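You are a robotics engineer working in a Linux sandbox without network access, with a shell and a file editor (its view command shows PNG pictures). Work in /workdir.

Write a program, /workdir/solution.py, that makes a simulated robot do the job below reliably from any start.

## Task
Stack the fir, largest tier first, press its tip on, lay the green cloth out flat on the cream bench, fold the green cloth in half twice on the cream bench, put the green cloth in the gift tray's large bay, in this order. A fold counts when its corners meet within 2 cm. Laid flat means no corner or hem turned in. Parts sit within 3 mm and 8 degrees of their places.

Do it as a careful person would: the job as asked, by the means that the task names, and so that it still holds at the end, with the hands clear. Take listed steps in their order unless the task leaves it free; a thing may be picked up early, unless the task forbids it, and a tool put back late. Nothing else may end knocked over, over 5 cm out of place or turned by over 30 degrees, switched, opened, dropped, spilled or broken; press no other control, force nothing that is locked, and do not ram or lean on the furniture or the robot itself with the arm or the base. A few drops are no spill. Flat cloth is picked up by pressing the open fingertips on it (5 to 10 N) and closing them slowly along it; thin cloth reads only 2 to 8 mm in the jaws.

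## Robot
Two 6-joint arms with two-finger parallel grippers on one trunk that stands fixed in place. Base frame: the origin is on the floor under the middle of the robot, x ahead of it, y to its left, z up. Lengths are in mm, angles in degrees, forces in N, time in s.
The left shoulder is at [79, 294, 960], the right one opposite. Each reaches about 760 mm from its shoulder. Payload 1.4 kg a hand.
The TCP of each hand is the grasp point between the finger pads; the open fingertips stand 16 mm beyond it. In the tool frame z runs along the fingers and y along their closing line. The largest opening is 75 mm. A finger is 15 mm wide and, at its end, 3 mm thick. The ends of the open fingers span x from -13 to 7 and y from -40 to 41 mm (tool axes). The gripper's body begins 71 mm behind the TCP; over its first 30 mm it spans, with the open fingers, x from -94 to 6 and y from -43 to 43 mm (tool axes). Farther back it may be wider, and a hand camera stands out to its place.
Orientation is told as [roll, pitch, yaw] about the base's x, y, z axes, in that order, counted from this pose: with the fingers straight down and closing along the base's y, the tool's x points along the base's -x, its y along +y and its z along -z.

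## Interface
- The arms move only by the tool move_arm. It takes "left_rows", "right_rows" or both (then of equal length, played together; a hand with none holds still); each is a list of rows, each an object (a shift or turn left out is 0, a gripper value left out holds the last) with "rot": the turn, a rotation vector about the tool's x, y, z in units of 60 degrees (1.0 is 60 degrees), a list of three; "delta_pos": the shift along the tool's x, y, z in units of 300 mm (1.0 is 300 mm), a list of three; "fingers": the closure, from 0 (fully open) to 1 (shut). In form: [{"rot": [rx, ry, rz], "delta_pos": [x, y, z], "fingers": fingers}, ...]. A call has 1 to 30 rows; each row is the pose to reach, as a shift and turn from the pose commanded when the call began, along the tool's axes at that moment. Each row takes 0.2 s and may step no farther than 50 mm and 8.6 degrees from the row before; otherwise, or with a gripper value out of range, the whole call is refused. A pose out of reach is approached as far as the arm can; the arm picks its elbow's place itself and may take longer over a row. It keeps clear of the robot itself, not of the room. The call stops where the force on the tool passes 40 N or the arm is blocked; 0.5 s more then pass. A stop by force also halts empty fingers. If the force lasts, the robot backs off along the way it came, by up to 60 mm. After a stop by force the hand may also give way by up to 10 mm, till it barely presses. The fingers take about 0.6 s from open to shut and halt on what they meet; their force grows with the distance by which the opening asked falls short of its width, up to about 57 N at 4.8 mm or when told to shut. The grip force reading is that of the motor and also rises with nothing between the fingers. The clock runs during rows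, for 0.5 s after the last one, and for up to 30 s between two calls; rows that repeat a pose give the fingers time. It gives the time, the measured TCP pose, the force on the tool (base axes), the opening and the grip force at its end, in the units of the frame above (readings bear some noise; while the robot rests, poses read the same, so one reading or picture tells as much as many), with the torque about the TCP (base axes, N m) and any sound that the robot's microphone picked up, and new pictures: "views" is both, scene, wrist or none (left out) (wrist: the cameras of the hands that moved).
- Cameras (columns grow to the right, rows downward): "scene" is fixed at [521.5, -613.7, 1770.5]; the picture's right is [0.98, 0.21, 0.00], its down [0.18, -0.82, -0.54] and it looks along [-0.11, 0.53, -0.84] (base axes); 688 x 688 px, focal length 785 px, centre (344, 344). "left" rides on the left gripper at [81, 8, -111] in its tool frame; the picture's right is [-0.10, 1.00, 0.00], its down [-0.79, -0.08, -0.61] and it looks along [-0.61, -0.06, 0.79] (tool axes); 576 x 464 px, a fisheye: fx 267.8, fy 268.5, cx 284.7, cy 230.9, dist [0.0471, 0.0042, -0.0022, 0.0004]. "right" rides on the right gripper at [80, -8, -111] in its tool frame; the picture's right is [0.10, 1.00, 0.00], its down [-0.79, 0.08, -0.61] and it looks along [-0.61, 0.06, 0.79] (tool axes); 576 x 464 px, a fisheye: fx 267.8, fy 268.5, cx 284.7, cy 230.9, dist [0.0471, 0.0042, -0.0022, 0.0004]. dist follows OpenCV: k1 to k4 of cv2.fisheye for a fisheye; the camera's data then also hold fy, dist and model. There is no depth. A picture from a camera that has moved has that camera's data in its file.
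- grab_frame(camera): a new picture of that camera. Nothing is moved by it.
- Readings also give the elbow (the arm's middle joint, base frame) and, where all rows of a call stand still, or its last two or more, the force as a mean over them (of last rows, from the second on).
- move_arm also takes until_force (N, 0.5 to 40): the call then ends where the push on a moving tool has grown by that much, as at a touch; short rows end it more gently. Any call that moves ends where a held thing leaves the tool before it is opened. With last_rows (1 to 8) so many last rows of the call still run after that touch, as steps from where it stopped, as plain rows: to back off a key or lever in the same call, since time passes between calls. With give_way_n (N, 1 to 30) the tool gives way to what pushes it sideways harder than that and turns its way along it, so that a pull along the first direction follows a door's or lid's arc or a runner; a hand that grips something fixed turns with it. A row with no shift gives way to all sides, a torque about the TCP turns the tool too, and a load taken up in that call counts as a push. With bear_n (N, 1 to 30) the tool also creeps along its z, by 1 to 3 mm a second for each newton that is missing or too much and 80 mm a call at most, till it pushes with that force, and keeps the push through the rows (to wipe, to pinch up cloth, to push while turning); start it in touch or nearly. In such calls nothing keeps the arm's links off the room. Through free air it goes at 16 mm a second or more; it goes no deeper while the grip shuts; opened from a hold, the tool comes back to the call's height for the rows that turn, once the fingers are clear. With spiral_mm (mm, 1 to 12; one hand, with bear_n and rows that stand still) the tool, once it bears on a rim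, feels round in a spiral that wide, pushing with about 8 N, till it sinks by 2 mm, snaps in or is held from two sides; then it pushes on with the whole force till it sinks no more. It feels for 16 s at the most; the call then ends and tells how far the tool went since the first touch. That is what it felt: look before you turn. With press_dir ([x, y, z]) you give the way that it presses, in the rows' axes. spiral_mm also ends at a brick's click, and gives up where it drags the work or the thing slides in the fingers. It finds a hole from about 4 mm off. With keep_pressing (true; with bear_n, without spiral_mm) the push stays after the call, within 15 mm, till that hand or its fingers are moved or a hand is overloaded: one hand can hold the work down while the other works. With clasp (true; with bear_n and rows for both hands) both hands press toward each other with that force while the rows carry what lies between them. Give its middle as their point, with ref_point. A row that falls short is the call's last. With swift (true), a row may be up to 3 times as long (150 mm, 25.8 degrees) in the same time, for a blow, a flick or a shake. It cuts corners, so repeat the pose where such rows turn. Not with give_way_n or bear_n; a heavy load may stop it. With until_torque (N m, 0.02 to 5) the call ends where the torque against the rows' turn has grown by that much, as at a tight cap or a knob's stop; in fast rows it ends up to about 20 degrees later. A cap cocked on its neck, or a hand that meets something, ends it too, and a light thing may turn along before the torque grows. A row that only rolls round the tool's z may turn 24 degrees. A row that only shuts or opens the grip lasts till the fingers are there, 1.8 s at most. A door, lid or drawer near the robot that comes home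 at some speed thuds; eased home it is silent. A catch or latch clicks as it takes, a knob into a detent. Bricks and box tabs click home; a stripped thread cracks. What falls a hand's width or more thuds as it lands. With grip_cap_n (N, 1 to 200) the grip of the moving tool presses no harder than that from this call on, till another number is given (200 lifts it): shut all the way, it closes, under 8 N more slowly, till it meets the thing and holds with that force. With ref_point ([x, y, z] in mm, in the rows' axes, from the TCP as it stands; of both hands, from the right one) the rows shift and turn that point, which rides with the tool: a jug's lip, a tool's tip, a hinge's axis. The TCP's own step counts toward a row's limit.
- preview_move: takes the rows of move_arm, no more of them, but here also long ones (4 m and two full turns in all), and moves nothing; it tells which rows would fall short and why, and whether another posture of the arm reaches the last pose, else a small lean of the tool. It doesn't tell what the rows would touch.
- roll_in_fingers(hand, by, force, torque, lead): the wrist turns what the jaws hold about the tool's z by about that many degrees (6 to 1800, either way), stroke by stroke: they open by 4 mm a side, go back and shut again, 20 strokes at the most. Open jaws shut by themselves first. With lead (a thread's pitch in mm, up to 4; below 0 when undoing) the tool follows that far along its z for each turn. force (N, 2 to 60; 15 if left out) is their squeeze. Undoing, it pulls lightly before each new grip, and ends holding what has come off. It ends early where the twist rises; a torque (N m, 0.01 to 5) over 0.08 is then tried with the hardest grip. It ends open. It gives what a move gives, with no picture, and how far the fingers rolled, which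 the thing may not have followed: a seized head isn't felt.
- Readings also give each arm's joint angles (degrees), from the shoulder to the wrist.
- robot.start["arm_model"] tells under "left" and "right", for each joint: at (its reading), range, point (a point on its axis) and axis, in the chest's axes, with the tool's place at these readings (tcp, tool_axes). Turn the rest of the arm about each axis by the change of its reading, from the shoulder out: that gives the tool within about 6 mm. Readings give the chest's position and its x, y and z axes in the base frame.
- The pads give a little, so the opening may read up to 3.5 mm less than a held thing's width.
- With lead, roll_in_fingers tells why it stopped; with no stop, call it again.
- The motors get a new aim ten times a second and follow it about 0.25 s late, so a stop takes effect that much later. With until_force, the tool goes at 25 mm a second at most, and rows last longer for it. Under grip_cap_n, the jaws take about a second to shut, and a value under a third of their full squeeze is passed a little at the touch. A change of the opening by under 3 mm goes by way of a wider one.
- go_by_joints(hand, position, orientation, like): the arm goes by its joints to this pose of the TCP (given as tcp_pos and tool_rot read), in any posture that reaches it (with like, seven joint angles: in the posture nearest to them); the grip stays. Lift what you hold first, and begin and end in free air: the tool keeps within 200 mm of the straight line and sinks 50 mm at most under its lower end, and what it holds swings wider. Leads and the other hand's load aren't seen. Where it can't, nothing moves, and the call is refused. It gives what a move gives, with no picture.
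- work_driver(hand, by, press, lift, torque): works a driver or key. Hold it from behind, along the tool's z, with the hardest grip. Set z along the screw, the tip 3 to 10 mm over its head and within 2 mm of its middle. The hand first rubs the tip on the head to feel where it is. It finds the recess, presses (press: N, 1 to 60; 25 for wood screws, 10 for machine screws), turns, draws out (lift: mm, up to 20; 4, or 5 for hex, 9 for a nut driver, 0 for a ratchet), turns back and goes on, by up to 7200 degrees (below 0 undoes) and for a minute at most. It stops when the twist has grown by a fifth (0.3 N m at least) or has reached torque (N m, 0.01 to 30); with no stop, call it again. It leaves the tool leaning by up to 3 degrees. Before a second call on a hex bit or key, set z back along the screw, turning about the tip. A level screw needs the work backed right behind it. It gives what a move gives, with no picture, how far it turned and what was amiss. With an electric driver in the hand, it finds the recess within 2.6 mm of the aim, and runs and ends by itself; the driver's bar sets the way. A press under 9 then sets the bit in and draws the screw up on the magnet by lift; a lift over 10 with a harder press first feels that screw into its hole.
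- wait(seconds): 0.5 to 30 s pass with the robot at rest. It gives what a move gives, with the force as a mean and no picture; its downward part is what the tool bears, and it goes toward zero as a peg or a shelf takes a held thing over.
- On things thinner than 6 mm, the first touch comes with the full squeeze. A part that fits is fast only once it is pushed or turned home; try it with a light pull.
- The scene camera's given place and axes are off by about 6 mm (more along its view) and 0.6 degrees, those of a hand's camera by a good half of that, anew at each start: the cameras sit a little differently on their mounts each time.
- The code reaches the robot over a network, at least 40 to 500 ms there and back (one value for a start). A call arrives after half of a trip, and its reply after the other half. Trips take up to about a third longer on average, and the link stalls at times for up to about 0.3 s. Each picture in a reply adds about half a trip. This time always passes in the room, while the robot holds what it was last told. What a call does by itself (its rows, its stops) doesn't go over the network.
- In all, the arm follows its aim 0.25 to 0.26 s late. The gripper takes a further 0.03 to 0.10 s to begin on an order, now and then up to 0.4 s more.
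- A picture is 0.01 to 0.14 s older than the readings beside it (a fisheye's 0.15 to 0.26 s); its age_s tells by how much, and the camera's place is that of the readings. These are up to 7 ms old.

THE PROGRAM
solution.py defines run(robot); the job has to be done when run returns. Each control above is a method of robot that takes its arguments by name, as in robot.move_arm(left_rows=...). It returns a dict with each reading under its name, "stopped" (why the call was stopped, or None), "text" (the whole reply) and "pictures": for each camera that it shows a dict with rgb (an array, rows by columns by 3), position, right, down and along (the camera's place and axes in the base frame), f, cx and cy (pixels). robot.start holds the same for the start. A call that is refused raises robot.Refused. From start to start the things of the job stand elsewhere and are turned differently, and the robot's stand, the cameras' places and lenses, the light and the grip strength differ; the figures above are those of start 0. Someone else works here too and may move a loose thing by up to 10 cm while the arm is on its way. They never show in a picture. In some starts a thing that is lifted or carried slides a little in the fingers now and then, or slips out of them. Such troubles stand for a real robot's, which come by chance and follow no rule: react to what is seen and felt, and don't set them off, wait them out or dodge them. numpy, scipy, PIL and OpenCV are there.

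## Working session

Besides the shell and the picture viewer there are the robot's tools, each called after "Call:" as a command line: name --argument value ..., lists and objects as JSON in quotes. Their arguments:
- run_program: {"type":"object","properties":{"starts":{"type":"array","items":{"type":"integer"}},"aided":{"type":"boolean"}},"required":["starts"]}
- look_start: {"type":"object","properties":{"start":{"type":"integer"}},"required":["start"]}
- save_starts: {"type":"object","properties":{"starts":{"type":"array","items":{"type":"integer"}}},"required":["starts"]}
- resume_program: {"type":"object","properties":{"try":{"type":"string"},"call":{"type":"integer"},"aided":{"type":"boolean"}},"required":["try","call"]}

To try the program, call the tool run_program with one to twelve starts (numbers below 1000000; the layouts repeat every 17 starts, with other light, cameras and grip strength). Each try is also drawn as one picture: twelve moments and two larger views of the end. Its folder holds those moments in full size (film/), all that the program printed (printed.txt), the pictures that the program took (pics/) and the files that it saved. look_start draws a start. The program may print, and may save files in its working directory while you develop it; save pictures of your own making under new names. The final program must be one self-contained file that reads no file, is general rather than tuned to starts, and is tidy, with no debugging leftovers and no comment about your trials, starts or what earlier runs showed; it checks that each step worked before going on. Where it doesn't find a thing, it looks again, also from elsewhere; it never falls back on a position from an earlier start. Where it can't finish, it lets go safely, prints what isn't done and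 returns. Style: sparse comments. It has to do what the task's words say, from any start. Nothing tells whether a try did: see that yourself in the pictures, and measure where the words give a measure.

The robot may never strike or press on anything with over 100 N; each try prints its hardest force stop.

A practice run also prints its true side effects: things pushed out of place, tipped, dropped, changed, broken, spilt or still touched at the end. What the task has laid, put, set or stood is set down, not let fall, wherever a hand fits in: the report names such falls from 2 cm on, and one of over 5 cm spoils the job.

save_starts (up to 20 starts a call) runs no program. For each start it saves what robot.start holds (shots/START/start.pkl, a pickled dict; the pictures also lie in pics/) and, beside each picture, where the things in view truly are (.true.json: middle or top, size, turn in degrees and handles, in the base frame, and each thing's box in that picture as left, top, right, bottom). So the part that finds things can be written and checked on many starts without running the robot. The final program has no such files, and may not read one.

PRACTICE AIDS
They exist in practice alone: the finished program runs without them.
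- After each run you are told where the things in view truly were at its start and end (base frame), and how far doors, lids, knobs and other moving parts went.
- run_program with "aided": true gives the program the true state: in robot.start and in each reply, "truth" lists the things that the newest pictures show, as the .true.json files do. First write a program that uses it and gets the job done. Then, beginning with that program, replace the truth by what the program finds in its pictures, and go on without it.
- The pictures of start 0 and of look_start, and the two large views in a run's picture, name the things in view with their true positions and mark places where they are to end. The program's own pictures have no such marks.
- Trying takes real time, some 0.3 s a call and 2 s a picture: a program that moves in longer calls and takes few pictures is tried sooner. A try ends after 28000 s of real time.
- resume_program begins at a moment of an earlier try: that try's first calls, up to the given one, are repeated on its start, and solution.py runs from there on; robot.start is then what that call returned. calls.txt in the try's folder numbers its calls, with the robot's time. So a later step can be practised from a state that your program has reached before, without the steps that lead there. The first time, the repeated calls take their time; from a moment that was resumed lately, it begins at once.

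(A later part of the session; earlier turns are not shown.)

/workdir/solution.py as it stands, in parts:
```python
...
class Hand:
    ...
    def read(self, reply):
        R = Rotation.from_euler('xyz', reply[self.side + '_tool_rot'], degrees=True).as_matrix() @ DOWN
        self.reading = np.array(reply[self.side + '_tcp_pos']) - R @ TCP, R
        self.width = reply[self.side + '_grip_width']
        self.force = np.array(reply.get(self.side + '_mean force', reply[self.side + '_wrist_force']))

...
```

```bash
cd /workdir; cat src/h_cloth.py
```

```text
# --------------------------------------------------------------- the cloth

NEAREST = 214.0  # the least x at which the fingers clear the robot's platform
OVERHANG = 29.0
NIP_OFF_EDGE = 8.0
NIP_OFF_HEM = 50.0
FOLD_SLACK = 6.0  # a released end creeps on by this much as it straightens
CREASE_BITE = 18.0
CREASE_SLANT = 12.0  # with more, the hand's camera would brush the fir


class Cloth:
    """Flattens the cloth, folds it twice and lays it into the tray."""

    def __init__(self, cell):
        self.cell = cell
        self.size, self.height = CLOTH_SIZE, 1.0
        self.sheet = None

    def note(self, views, expected):
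        """Take the cloth's shape from some views. Returns the points of its outline where it is hidden, or None."""
        outline = find_outline(views, self.cell.bench, BENCH_Z + self.height)
        if outline is None:
            return None
        beyond = at(outline + 5 * outward_normals(outline), BENCH_Z + self.height)
        hidden = np.all([view.sample(view.blind, beyond) for view in views], 0)
        self.sheet = Sheet(outline, ~hidden & self.cell.on_bench(outline, 3 + self.height), self.size, expected)
        seen(self, views[-1]); say('hidden', hidden.sum())  #dev
        return outline[hidden]

    def look(self, expected=None):
        """Find the cloth with the scene camera or, once it is thick, from straight above. The hands look at what stays hidden."""
        cell = self.cell
        points = cell.bench_points() if expected is None else at(
            place(expected, grid(-self.size / 2 - 45, self.size / 2 + 60, 30).reshape(-1, 2)), BENCH_Z)
        views = [cell.peer(expected) if self.height > 5 else cell.overlook(points)]
        hidden = self.note(views, expected)
        for spot in place(cell.bench, [[-50, 250], [-50, 0], [0, -280]]):
            if hidden is not None and len(hidden) < 5 + 5 * self.height:
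                return
            views.append(cell.peer(spot if hidden is None else hidden[cdist(hidden, hidden).sum(1).argmin()]))
            say('NOTE peer')  #dev
            hidden = self.note(views, expected)
        if hidden is None:
            raise Failed('the cloth was not found')

    def has_room(self, frame, size, margin):
        """Whether a flat sheet would lie on the bench, clear of the tray."""
        hems = place(frame, sides(box(size), 40, 0)[0])
        return (self.cell.on_bench(hems, margin).all()
                and (np.abs(local(self.cell.tray, hems)) - TRAY_SIZE / 2).max(1).min() > margin + 18)

    def places(self, ideal, middle, size):
        """A few frames near an ideal one from which a sheet, its middle so far along, has room."""
        shifts = np.array([[x, y, yaw] for x in range(-40, 101, 10) for y in range(-120, 201, 20) for yaw in (-12, 0, 12)], float)
        found = []
        for frame in ideal + shifts[np.argsort(norm(shifts * [1, 0.5, 3]))]:
            if all(norm((frame - other) * [1, 0.6, 2.5]) > 28 for other in found) and self.has_room(ahead(frame, middle), size, 20):
                found.append(frame)
        return found[:10]

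    def flatten(self):
        self.look()
        for attempt in range(7):
            depth, normal = self.sheet.flap()
            lack = self.size - self.sheet.measured
            if depth < 14 + 2 * max(attempt - 2, 0):
                if lack.max() < 12:
                    return
                # A whole hem is turned in. Of the two that it may be, the farther one was not draped last.
                normal = heading(wrap(self.sheet.frame[2] + 90 * lack.argmax(), 180))
            if attempt < 6:
                step('d')  #dev
                self.drape(normal)
        raise Failed('the cloth does not lie flat')

    def drape(self, normal):
        """Let one side hang over the near edge, held by two fingers, so that it falls open, and draw it up again."""
        cell = self.cell
        edge = cell.bench[0] - BENCH_SIZE[0] / 2
        yaw = wrap(bearing(-normal))
        yaw -= np.clip(yaw, -12, 12)
        for attempt, offset in enumerate((0, 0, -30, 30, 0, -60)):
            frame, size, corners = self.sheet.facing(yaw)
            spots, yaw = self.sheet.spots(24, 5), frame[2]
            pins = spots[cdist(corners[1:3], spots).argmin(1)]
            hold = np.array([*pins.mean(0), yaw + wrap(bearing(pins[1] - pins[0]) - 90 - yaw)])
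            front, side = local(frame, hold)
            spread = np.clip(size[1] + 2 - norm(corners[2] - corners[1]), 0, 16) * unit(pins - hold[:2]) / 2
            ways = None
            for y in (125, 150, 100, 175, 70) if abs(hold[2]) < 20 + 3 * attempt else ():
                frames = stages(hold, np.array([max(edge + 22, NEAREST), y + side, 0.0]),
                                np.array([max(edge + 20, 255) + size[0] / 2 + front, y + side, hold[2] - yaw]))
                ways = finger_ways(cell, carried(pins, frames) + np.linspace(0, spread, len(frames), axis=1))
                say('drape', hold, y, spread[0], bool(ways))  #dev
                if ways:
                    break
            if not ways:
                yaw += self.shift(hold, np.array([edge - local(hold, self.sheet.outline)[:, 0].min() + 5, 125 + offset + side, 0.0]))
            elif self.tow(ways, frames, 10):
                return
        raise Failed('the hands cannot take hold of the cloth')

    def shift(self, frame, goal):
        """Slide the cloth under a finger or two, so that a frame on it comes nearer to a goal. Returns the turn made."""
        cell, sheet = self.cell, self.sheet
        mass, ring = sheet.spots(0, 30), sheet.outline - 28 * outward_normals(sheet.outline)
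        spots = sheet.spots(22, 8)
        spots = spots[np.unique(cdist(np.vstack([sheet.corners, ring[::35]]), spots).argmin(1))]
        start = np.array([*mass.mean(0), frame[2]])
        end = np.array([*place(goal, local(frame, start)), goal[2]])
        most = np.clip(end[2] - start[2], -95, 95)
        for count, share, swing in ((2, most / (end[2] - start[2] + 1e-9) if abs(most) > 10 else 1, most), (2, 1, most / 2), (1, 1, 0)):
            frames = stages(start, start + [*share * (end - start)[:2], swing])
            tracks = [track for track in carried(spots, frames) if cell.on_bench(track, 15).all() and track[:, 0].min() > NEAREST]
            moved = carried(mass, frames)
            options = sorted((option for option in itertools.combinations(tracks, count) if count == 1 or norm(option[0][0] - option[1][0]) > 130),
                             key=lambda option: strain(moved, option))
            for option in options[:40]:
                ways = finger_ways(cell, option)
                if ways:
                    say('shift', frames[0], frames[-1], [local(sheet.frame, t[0]) for t in option], 'strain', round(strain(moved, option)), round(strain(moved, options[0])))  #dev
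                    return swing * self.tow(ways, frames, 7)
        raise Failed('the cloth is out of reach')

    def tow(self, ways, frames, force):
        """Move the cloth through some frames under the shut fingers, and look at it. Tells whether it was there."""
        expected = self.sheet.frame
        there = self.approach({hand: (*way[0], 0) for hand, way in ways.items()})
        if there:
            reached = frames[self.slide(ways, force)]
            self.leave(ways)
            expected = np.array([*place(reached, local(frames[0], expected)), expected[2] + reached[2] - frames[0][2]])
        self.look(expected)
        return there

    def slide(self, ways, force):
        """Bear on the cloth along some ways. Returns the index of the pose that was reached."""
        aims = self.cell.press({hand: way[0] for hand, way in ways.items()}, force)
        offsets = {hand: aims[hand][0] - way[0][0] for hand, way in ways.items()}
        for k in range(0, min(map(len, ways.values())) - 1, 3):
            legs = {hand: way[k:k + 4] for hand, way in ways.items()}
            if not self.proceed({hand: [hand.pushing(p + offsets[hand], R, force, unit(p - q)) for (q, _), (p, R) in zip(leg, leg[1:])]
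                                 for hand, leg in legs.items()}, step=15, rest=2):
                return k + 1
            lags = {hand: leg[-1][0] - hand.pose[0] for hand, leg in legs.items()}
            say('   lags', list(lags.values()))  #dev
            for hand, lag in lags.items():
                # Too much push does no harm, too little loses the cloth. A finger that has lost it drags on the bench.
                lack = 0.35 * (force - hand.force[2]) + 0.3 * (lag[2] + offsets[hand][2])
                level = offsets[hand] + 0.7 * (lag - np.mean(list(lags.values()), 0) * (len(lags) - 1))
                offsets[hand] = at(np.clip(level, -12, 12), offsets[hand][2] - np.clip(lack, -0.3 if hand.force[2] < force + 10 else -1.5, 2.5))
                if norm(lag) > 24:
                    offsets[hand] = HOVER * UP
        return -1

    def fold_hanging(self):
        """Lift the cloth by the line of the crease, so that the halves hang together, and lay it on its side."""
        for force in (9, 10, 11, 12, 13):
            frame, (length, width), corners = self.sheet.facing(0)
            folded, ends = np.array([length / 2, width]), corners.reshape(2, 2, 2).mean(1)
            start = np.array([*ends.mean(0), bearing(ends[1] - ends[0]) - 90])
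            goals = self.places(np.array([360, frame[1], 0]), length / 4 - 10, folded)
            plan = plan_hoist(self.cell, along(*ends[::-1], 999, 22), start, goals, length / 2 - 15)
            if not plan:
                self.shift(frame, self.places(np.array([420, 0, 0]), 0, [length, width])[0])
            elif not self.pinch(plan[0], force):
                self.look(self.sheet.frame)
                if self.sheet.flap()[0] > 25:
                    self.flatten()
            else:
                crease = self.carry(*plan[1])
                self.size, self.height = folded, 3.0
                self.look(ahead([*crease, 0], length / 4 - 10))
                self.check_fold()
                return
        raise Failed('the hands cannot take hold of the cloth')

    def check_fold(self):
        """Layers that are askew or fall short show as an outline of the wrong size or with a corner missing."""
        say('NOTE', 'chk%+d%+d,%d' % (*(self.sheet.measured - self.size), self.sheet.flap()[0]))  #dev
        if np.abs(self.sheet.measured - self.size).max() > 28 or self.sheet.flap()[0] > 40:
            raise Failed('the corners of the fold do not meet')
        self.size = self.sheet.size = self.sheet.measured

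    def off_edge(self, point):
        """How far a point is beyond the bench's left edge."""
        return local(self.cell.bench, point)[1] - BENCH_SIZE[1] / 2

    def edge_grip(self, spot, yaw):
        """Position, slope and slant for the left hand where a line from a spot crosses the left edge, or None."""
        cell = self.cell
        p = at(spot + (self.off_edge(spot) - NIP_OFF_EDGE) * heading(yaw), BENCH_Z + 1)
        for slope, slant in itertools.product((20, 26, 32), (45, 52, 38)):
            R = bite(-90, slope, slant)
            balls = hand_balls(p, R, 60)
            if (all(slack('left', *cell.left.as_read(q, R)) > 3 and cell.clearance(cell.left, q, R, 60, alone=True) > 3
                    for q in (p, p + 30 * UP, at(p - 55 * R[:, 2], p[2])))
                    and block_gap(balls[norm(balls[:, :3] - p) > 45], (cell.bench, BENCH_SIZE, 0, BENCH_Z)) > 2):
                return p, slope, slant
        return None

    def push(self, finger, goal):
        """Slide and turn the cloth under one finger, from one frame to another."""
        frames = stages(finger, (finger + 3 * goal) / 4, goal)
        ways = finger_ways(self.cell, [frames[:, :2]], frames[:, 2] - finger[2])
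        say('push', finger, goal, bool(ways))  #dev
        if not ways:
            raise Failed('the cloth is out of reach')
        return self.tow(ways, frames, 5)

    def clamp(self, hand, tip, R, least):
        """Bring the upper finger down on the lower one, which stays at a point. Tells whether flat layers are held."""
        self.proceed({hand: [jaw_pose(tip, R, gap) for gap in np.linspace(hand.gap, 0, int(hand.gap / 5) + 1)[1:]]}, rest=3)
        say('PINCH', [hand.width]); wrist(self.cell, hand, 'in')  #dev
        return least < hand.width < 6

    def nip(self, p, R):
        """Scoop up what hangs over the edge with the left hand's lower finger, and clamp it."""
        cell, hand = self.cell, self.cell.left

        def way(*places):
            return [jaw_pose(p - at(out * unit(R[:2, 2]), -rise), R, 60) for out, rise in places]

        cell.travel(hand, *way((45, 40))[0], views='wrist')
        view = cell.glance(hand)
        stash(cell, 'edge', view)  #dev
        if not self.sheet.shows_in(view):
            return False
        cell.follow({hand: way((62, 0), (55, -33), (3, -33))}, step=14, rest=1)
        cell.follow({hand: way((4, -20), (10, -9), (10, 1), (0, 1))}, step=7, rest=1)
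        wrist(cell, hand, 'in')  #dev
        if self.clamp(hand, p + 2 * UP, R, 1.5):
            return True
        cell.follow({hand: way((0, 1), (3, -33), (55, -33), (55, 50))}, step=7)
        return False

    def take_end(self):
        """Slide the strip's left end out over the bench's edge and take both its layers."""
        for _ in range(8):
            frame, (length, _), corners = self.sheet.facing(-90)
            spot = corners[2] + length * unit(corners[3] - corners[2]) - NIP_OFF_HEM * perp(heading(frame[2]))
            grip, short = self.edge_grip(spot, frame[2]), OVERHANG - self.off_edge(spot)
            say('edge', spot, frame, length, round(short), grip)  #dev
            if abs(frame[2] + 90) > 10 or not grip:
                self.shift(frame, np.array([440, min(frame[1], 150), -90]))
            elif abs(short) > 6:
                finger = ahead(frame, max(OVERHANG, OVERHANG - short) + 22 - length / 2)
                self.push(finger, finger + [0, short + 3 * np.sign(short), 0])
            elif self.nip(grip[0], bite(-90, *grip[1:])):
                return *grip, local(frame, grip[0]) - local(frame, spot) - [0, NIP_OFF_HEM]
            else:
                self.look(self.sheet.frame)
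        raise Failed('the cloth cannot be taken at the edge')

    def fold_over(self):
        """Take the strip's left end and lay it on its right end."""
        hand = self.cell.left
        p, slope, slant, (inward, aside) = self.take_end()
        frame, size, corners = self.sheet.facing(-90)
        yaw = frame[2]
        q = at(place([*corners[2], yaw], [-inward - FOLD_SLACK, aside]), p[2])
        forward, span = unit(q - p), norm(q - p)
        say('grip', inward, aside, q)  #dev
        knots = [(p + 0.13 * span * forward + 0.15 * span * UP, slope + 20), ((p + q) / 2 + 0.42 * span * UP, 90)]
        knots += [(q + a * forward + b * UP, angle) for a, b, angle in ((-27, 75, 130), (-5, 45, 140), (0, 14, 145))]
        way = [(spot, bite(yaw, angle, slant - 90 - yaw)) for spot, angle in knots]
        self.proceed({hand: way}, step=10, rest=2)
        q, R = way[-1]
        wrist(self.cell, hand, 'down')  #dev
        self.let_go(hand, [(q + a * forward + b * UP, R) for a, b in ((0, 4), (20, 6), (42, 10), (50, 70))], 16)
        self.size, self.height = size * [0.5, 1] - [5, 0], 9.0
        self.look(ahead([*corners[1:3].mean(0), yaw], -self.size[0] / 2))
        self.check_fold()

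    def let_go(self, hand, way, gap):
        """Open the jaws a little and draw them out from under the cloth."""
        self.proceed({hand: [(*pose, gap) for pose in tilted_way(hand, way)]}, step=10)

    def swing_round(self, frame, goals):
        """Draw the packet round to one of some goals under a finger, set where the bench's friction does not twist it."""
        mass, spots = self.sheet.spots(0, 15), self.sheet.spots(26, 8)
        crushing = np.maximum(45 - self.size[0] / 2 - local(frame, spots)[:, 0], 0)
        options = []
        for goal in goals:
            frames = arc(frame, goal)
            drag = unit(carried(mass, frames[:2])[:, 1] - mass)
            torque = np.abs(dot(mass - spots[:, None], perp(drag)).mean(1))
            cost = torque + crushing - 0.2 * (spots - mass.mean(0)) @ unit(drag.mean(0)) + 0.1 * norm(goal - goals.mean(0))
            options.append((cost.min(), spots[cost.argmin()], frames))
        for cost, spot, frames in sorted(options, key=lambda option: option[0]):
            ways = finger_ways(self.cell, [carried(spot, frames)], frames[:, 2] - frame[2])
            if ways:
                say('swing', frame, frames[-1], local(frame, spot), round(cost), [h.side for h in ways])  #dev
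                return (frames[-1, 2] - frame[2]) * self.tow(ways, frames, 5)
        raise Failed('the cloth is out of reach')

    @staticmethod
    def crease_way(nose, slope):
        return [jaw_pose(at(ahead(nose, s), BENCH_Z + 3), bite(nose[2], slope, CREASE_SLANT, 90), 45) for s in (-22, CREASE_BITE)]

    def take_crease(self, nose, slope):
        """Slide the right hand's lower finger under the bulge of the second crease, and clamp it."""
        cell, hand = self.cell, self.cell.right
        first, last = self.crease_way(nose, slope)
        if not self.approach({hand: first}):
            return False
        offset = (cell.press({hand: first[:2]}, 2)[hand][0] - first[0]) * UP
        self.proceed({hand: [(p + offset + 1.5 * UP, R) for p, R, _ in (first, first, last)]}, step=5, rest=2)
        if self.clamp(hand, at(ahead(nose, CREASE_BITE), BENCH_Z + 5) + offset, last[1], 1.1):
            return True
        cell.follow({hand: [last, first, (first[0] + HOVER * UP, first[1])]}, step=7)
        return False

    def haul(self, nose, slope, bay):
        """Draw the packet low over the rim, so that it never hangs, and let go of it on the bay's floor."""
        hand = self.cell.right
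        start, aside = local(bay, hand.pose[0])
        rim, end = BAY_SIZE / 2, CREASE_BITE - self.size[0] / 2 - 5
        way = []
        for s in np.linspace(start, end, 21)[1:]:
            share = np.interp(s, [rim, start], [0, 1])
            z = np.interp(s, [end, end + 40, rim - 50, rim + 30, start - 30, start], [19, 39, 52, 52, 22, 5])
            way.append((at(place(bay, [s, share ** 2 * (aside + 12) - 12]), BENCH_Z + z),
                        bite(bay[2] + share * (nose[2] - bay[2]), np.interp(s, [end, end + 60, start - 80, start], [66, 60, 60, slope]), CREASE_SLANT, 90)))
        way = tilted_way(hand, way)
        self.proceed({hand: way}, step=12, rest=2)
        self.let_go(hand, [(at(ahead(bay, end - back), BENCH_Z + z), way[-1][1]) for back, z in ((0, 22), (13, 39), (25, 63), (30, 100))], 24)

    def pack(self):
        """Turn the packet's second crease toward the tray, take it there and draw it into the large bay."""
        cell = self.cell
        bay, yaw, slope = np.array([*place(cell.tray, BAY_CENTRE), cell.tray[2] + 90]), -90.0, 32.0
        yaw, slope = VAR.get('pack', (yaw, slope))  #dev
        for _ in range(10):
            say('NOTE', 'bay%d' % np.abs(local(bay, self.sheet.outline)).max())  #dev
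            if np.abs(local(bay, self.sheet.outline)).max() < BAY_SIZE / 2 + 7:
                return self.check_fold()
            frame, _, corners = self.sheet.facing(yaw)
            nose, yaw = np.array([*corners[[0, 3]].mean(0), frame[2]]), frame[2]
            distance, aside = local(bay, nose)
            say('nose', nose, distance, aside)  #dev
            if distance < 30:
                self.push(ahead(nose, 45), ahead(bay, 40 - self.size[0] / 2))
            elif not (abs(yaw - bay[2]) < 20 and distance > 190 and abs(aside) < 70
                      and all(cell.right.reaches(*pose[:2]) and cell.clearance(cell.right, *pose, alone=True) > 8 for pose in self.crease_way(nose, slope))):
                halfway = abs(yaw - bay[2]) > 110
                spots = place(bay, grid([350, -50], [451, 31], 20).reshape(-1, 2) + [60 * halfway, 0])
                yaw += self.swing_round(frame, at(spots, bay[2] + halfway * (yaw - bay[2]) / 2))
            elif self.take_crease(nose, slope):
                self.haul(nose, slope, bay)
                self.look(bay)
            else:
                # Steeper jaws reach farther over the bulge.
                slope = min(slope + 12, 66)
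                self.look(self.sheet.frame)
        raise Failed('the cloth is not in the bay')

    def approach(self, poses):
        """Bring the hands over some poses (position, rotation, gap). Tells whether they see the cloth where it was."""
        cell = self.cell
        cell.make_way(cell.other(next(iter(poses))))
        for hand, (p, R, gap) in poses.items():
            cell.warm_up(hand)
            if not cell.travel(hand, p + HOVER * UP, R, gap, views='wrist'):
                return False
            view = cell.glance(hand)
            stash(cell, 'hover', view, outline=self.sheet.outline, gripper=np.packbits(view.gripper))  #dev
            if not self.sheet.shows_in(view):
                return False
        return True

    def leave(self, hands):
        self.cell.follow({hand: tilted_way(hand, [(at(hand.pose[0], BENCH_Z + z), hand.pose[1]) for z in (5, 20, 35, 50)])[1:]
                          for hand in hands}, step=16)

    def pinch(self, poses, force):
        """Gather a ridge of cloth in each hand."""
        if not self.approach({hand: (*pose, PINCH_GAP) for hand, pose in poses.items()}):
            return False
        self.proceed({hand: [(*hand.pushing(*pose, force), gap) for gap in np.linspace(PINCH_GAP, 0, 9)[1:]]
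                      for hand, pose in self.cell.press(poses, force).items()}, rest=1)
        say('PINCH', [hand.width for hand in poses])  #dev
        if all(hand.width > HELD_WIDTH for hand in poses):
            return True
        self.proceed({hand: [(p + 5 * UP, R), (p + 5 * UP, R, 25)] for hand, (p, R) in poses.items()}, rest=1)
        self.leave(poses)
        return False

    def proceed(self, ways, **options):
        """Follow some ways, going on after a stop or two. Tells whether the hands got to their ends."""
        for _ in range(3):
            if self.cell.follow(ways, **options):
                return True
            done = np.argmin(np.sum([[norm(p - hand.pose[0]) + sum(abs(g - hand.width) for g in gap) for p, _, *gap in way]
                                     for hand, way in ways.items()], 0))
            ways = {hand: way[min(done + 1, len(way) - 1):] for hand, way in ways.items()}
        return False

    def carry(self, up, down, away):
        """Hoist the pinched cloth, lay it down and let go. Returns where its crease lies."""
        self.proceed(up, step=24, rest=2)
        self.proceed(down, step=16, rest=1)
        ends = {hand: way[-1] for hand, way in down.items()}
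        self.proceed({hand: [(p + (2 + 8 * abs(R[2, 1])) * UP, R, 16)] for hand, (p, R) in ends.items()}, rest=2)
        self.proceed(away, step=10)
        return np.mean([p[:2] for p, _ in ends.values()], 0)
```

```bash
cd /workdir; cat dev/build.sh dev/xlib.py dev/devtail.py dev/rep.py; dev/build.sh dev/xlib.py; python3 -c "import ast;ast.parse(open('solution.py').read())"; rm -rf dev/src_v8; cp -r src dev/src_v8
```

```text
#!/bin/bash
cd /workdir
if [ "$1" = final ]; then cat src/[a-z]_*.py | grep -v '#dev$' > solution.py
else cat src/[a-z]_*.py "$@" dev/devtail.py > solution.py; fi
python3 -m py_compile solution.py && wc -l solution.py; date
CAMS = {0: [521.5, -613.7, 1770.5], 1: [372.6, -1211.0, 1659.7], 2: [624.9, -1571.3, 1806.6], 3: [464.9, -1012.9, 1949.3], 4: [541.3, 654.4, 1662.6], 5: [495.0, 741.3, 1519.6], 6: [213.9, -777.4, 1666.1], 7: [552.3, 870.9, 1549.3], 8: [58.1, 837.9, 1484.3], 9: [291.2, -887.2, 1470.5], 10: [572.0, 682.7, 1718.8], 11: [458.2, -754.1, 1652.9], 12: [675.0, 655.3, 1686.7], 13: [506.8, 692.4, 1680.7], 14: [335.0, -895.3, 1414.1], 15: [661.9, -830.5, 1424.7], 16: [613.0, 672.9, 1626.8], 22: [85.1, -712.2, 1690.9], 39: [486.9, -1230.2, 1707.0], 56: [-91.2, -1307.6, 2136.5], 73: [-97.4, -837.8, 1449.9], 90: [569.4, -1301.0, 1577.3], 107: [-257.2, -1306.9, 2057.9], 124: [-84.1, -1197.5, 1610.6], 141: [-38.8, -874.2, 1444.6], 158: [-80.6, -831.1, 1473.8], 175: [273.8, -999.3, 1409.9], 192: [446.2, -939.5, 1515.1]}
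def start_no(robot):
    return min(CAMS, key=lambda s: norm(np.array(CAMS[s]) - robot.start['pictures']['scene']['position']))
def setup(robot, hands=('left', 'right')):
    cell = Cell(robot); cell.learn_room()
    g = robot.truth['gift tray']; tg = np.array([*g['centre'][:2], 0]); cell.W = lambda p: place(cell.tray, local(tg, p))
    cell.post = cell.W(np.array(tg[:2]) + [-115, 50])
    for h in hands: cell.warm_up(getattr(cell, h))
    return cell
def look(cell, tag, aside=True):
    if aside: view = cell.overlook(cell.bench_points())
    else:
        cell.reply = {'pictures': {}}; view = View(cell.picture('scene')).posed(cell.camera.t, cell.camera.R)
    t = cell.robot.truth['green cloth']; P = cell.W(t['own_corners'])
    say('LOOK', tag, np.round(at(P, np.array(t['own_corners'])[:, 2])).astype(int).tolist(), t['lies_open'], t['top_z']); stash(cell, tag, view, corners=P)
    return P
def on_cloth(xy, z, R):
    return at(xy, z + 1) - lowest_corner(R) * [0.6 * (abs(R[2, 0]) > 0.05)] * [1, 1, 0] - lowest_corner(R) * UP, R
def jaws(cell, hand, stations, prefer=0):
    best = -1e9, None
    for flip in (90, -90):
        for lean in range(-25, 41, 5):
            poses = [on_cloth(xy, z, attitude(b + flip, lean)) for xy, z, b in stations]
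            spare = min(slack(hand.side, *hand.as_read(*pose)) for pose in poses)
            room = min(cell.clearance(hand, *pose, 75, alone=True) for pose in poses)
            merit = 0.4 * min(spare, 12) + 5 * min(spare, 0) + min(room, 15) - 0.15 * abs(lean - prefer)
            if merit > best[0]: best = merit, [R for _, R in poses], flip, lean, spare, room
    say('jaws', hand.side, best[2:])
    return best[1]
def hover(cell, hand, xy, R, gap=75):
    cell.travel(hand, *on_cloth(xy, BENCH_Z + 55, R), gap, views='wrist')
    stash(cell, 'hover', cell.glance(hand))
def pinch(cell, spots, gap, force, rows=6, shift=None):
    cell.follow({h: [(*on_cloth(xy, BENCH_Z + 35, R), gap)] for h, (xy, R) in spots.items()})
    aims = cell.press({h: on_cloth(xy, BENCH_Z, R) for h, (xy, R) in spots.items()}, force)
    cell.follow({h: [(*h.pushing(p + (0 if shift is None else t * at(shift[h], 0.)), R, force), gap * (1 - t)) for t in np.linspace(0, 1, rows + 1)[1:]] for h, (p, R) in aims.items()}, rest=1)
    say('PINCH', [h.width for h in spots])
def wrist(cell, hand, tag):
    view = hand.eye(cell.picture(hand.side)); view.hand = hand.pose; stash(cell, tag, view)
VAR = dict(y0=20, drapes=4, turn=20, most=95, gap=50, taut=0, reach=50, arc=0.42, over=29, less=6, mid=90, open=16,
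           land=[(-25, 75, 130), (8, 45, 140), (0, 14, 145)], draw=[(0, 4), (20, 6), (42, 10), (50, 70)],
           corner=45, depth=42, lean=-8, side=0, end=0)
def snap(C, tag):
    cell = C.cell; cell.reply = {'pictures': {}}; view = View(cell.picture('scene')).posed(cell.camera.t, cell.camera.R)
    t = cell.robot.truth.get('green cloth'); say('SNAP', tag, t and np.int32(t['own_corners']).tolist())
    stash(cell, tag, view, raw=np.mean([h.pose[0] for h in cell.hands if h.gap < 1] or [cell.right.pose[0]], 0), half=max(C.size) * .5 + 90)
def seen(cloth, view, tag='look'):
    cell = cloth.cell; t = cell.robot.truth.get('green cloth'); S = cloth.sheet; kw = {}
    say('SHEET', S.frame, [round(S.flap()[0])], np.round(norm(S.corners - np.roll(S.corners, -1, 0))), 'area', round(area(S.outline) / np.prod(S.size), 3))
    if t and 'gift tray' in cell.robot.truth:
        tg = np.array([*cell.robot.truth['gift tray']['centre'][:2], 0]); T = np.array(t['own_corners']); kw['corners'] = P = place(cell.tray, local(tg, T))
        say('TRUE', np.round(at(P, T[:, 2])).astype(int).tolist(), t['lies_open'], t['top_z'])
    if view.lens is not None: tag = 'close'
    stash(cell, tag, view, centre=S.frame[:2], polys=[S.corners], half=max(S.size) * 0.5 + 80, **kw)
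def peek(cloth, hand, tag):
    if VAR.get('peek'): wrist(cloth.cell, hand, tag)
def variant(C, name, *values):
    import zlib
    v = values[zlib.crc32((name + str(np.round(C.cell.robot.start['pictures']['scene']['position']))).encode()) // 7 % len(values)]
    say('NOTE', f'{name[:3]}={v}'); return v

import pickle, time, traceback
np.set_printoptions(precision=1, suppress=True, linewidth=250, legacy='1.25')
def say(*a):
    import re
    print(re.sub(r'\[ ', '[', re.sub(r'(?<=\S) +', ' ', ' '.join(map(str, a)))), file=open('say.txt', 'a'))
KNOWN = ('stopped', 'text', 'time_s', 'chest', 'truth', 'pictures', 'left_', 'right_', 'left joints', 'right joints')
def trace(cell, hand, n, options):
    r = cell.reply
    extra = {k: v for k, v in r.items() if not k.startswith(KNOWN)}
    say('  .', len(cell.robot.log) - 1, hand.side[0], 't', r['time_s'], 'n', n, hand.pose[0], 'e', hand.reading[0] - hand.aim[0], 'F', hand.force, 'w', hand.width, r['stopped'] or '', extra or '')
class Spy:
    def __init__(self, robot):
        self.robot, self.start, self.Refused = robot, robot.start, robot.Refused
        if 'scene' not in robot.start['pictures']: self.start = {**robot.start, **{k: v for k, v in robot.grab_frame(camera='scene').items() if k in ('pictures', 'truth')}}
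        self.log = [('start', {}, robot.start)]; self.truth = {}; self.keep(self.start); self.stash = []
    def keep(self, r):
        for o in r.get('truth') or []: self.truth[o['name']] = o
    def __getattr__(self, name):
        def call(**kw):
            r = getattr(self.robot, name)(**kw)
            self.log.append((name, kw, {**r, 'pictures': dict(r['pictures'])}))
            if r['pictures']: self.keep(r)
            return r
        return call
STEP = ['']
def step(name): STEP[0] = name; say('STEP', name)
def stash(cell, tag, view=None, **kw):
    cell.robot.stash.append(dict(tag=tag, step=STEP[0], call=len(cell.robot.log) - 1, bench=cell.bench, tray=cell.tray, **({} if view is None else dict(t=view.t, R=view.R, blind=np.packbits(view.blind), hand=getattr(view, 'hand', None))), **kw))
_run = globals().get('experiment') or run
def run(robot):
    spy = Spy(robot); t0 = time.process_time()
    try:
        _run(spy)
    except Exception:
        say(traceback.format_exc()); print(traceback.format_exc().strip().split("\n")[-1][-80:])
    finally:
        say('cpu', time.process_time() - t0)
        pickle.dump(spy.log, open('log.pkl', 'wb')); pickle.dump(spy.stash, open('stash.pkl', 'wb'))
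# per look: lies_open, skew, corner mismatches; pinch widths in between
from lib import *
import re
for d in sorted(glob.glob(f'/workdir/runs/{int(sys.argv[1]):03d}_*'),key=lambda d:int(d.split('start')[1].split('_')[0])):
    out=[]
    for l in open(d+'/say.txt'):
        if l.startswith('PINCH'): out.append('w'+l[7:-2].replace(', ','/'))
        if l.startswith('STEP') and l[5] not in 'rc': out.append('|'+l[5:-1])
        if l.startswith('NOTE'): out.append(l[5:-1])
        if l.startswith('shift'): out.append('S')
        if 'left the tool' in l: out.append('SLIP')
        elif 'stopped in row' in l: out.append('STOP'+l.split()[1])
        if l.startswith('   shows') and float(l.split()[-1])<.5: out.append('sh'+l.split()[-1])
        if l.startswith('TRUE'):
            P=np.array(eval(l[5:l.index(']]')+2]))[:,:2]; o=float(l.split()[-2])
            if o>.95: s=f'[{o} z{float(l.split()[-1])-740:.0f}]'
            elif .42<o<.58 and norm(P[0]-P[3])<70: s=f'[{norm(P[0]-P[3]):.0f},{norm(P[1]-P[2]):.0f}]'
            elif .42<o<.58 and norm(P[0]-P[1])<70: s=f'[{norm(P[0]-P[1]):.0f},{norm(P[3]-P[2]):.0f}]'
            elif o<=.42: s=f'<{cdist(P,P).max():.0f}>'
            else: s=f'[{o}]'
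            if not out or out[-1]!=s: out.append(s)
    print(d.split('start')[1],' '.join(out)[:int((sys.argv[2:] or [330])[0])])
2045 solution.py
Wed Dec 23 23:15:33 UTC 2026
```

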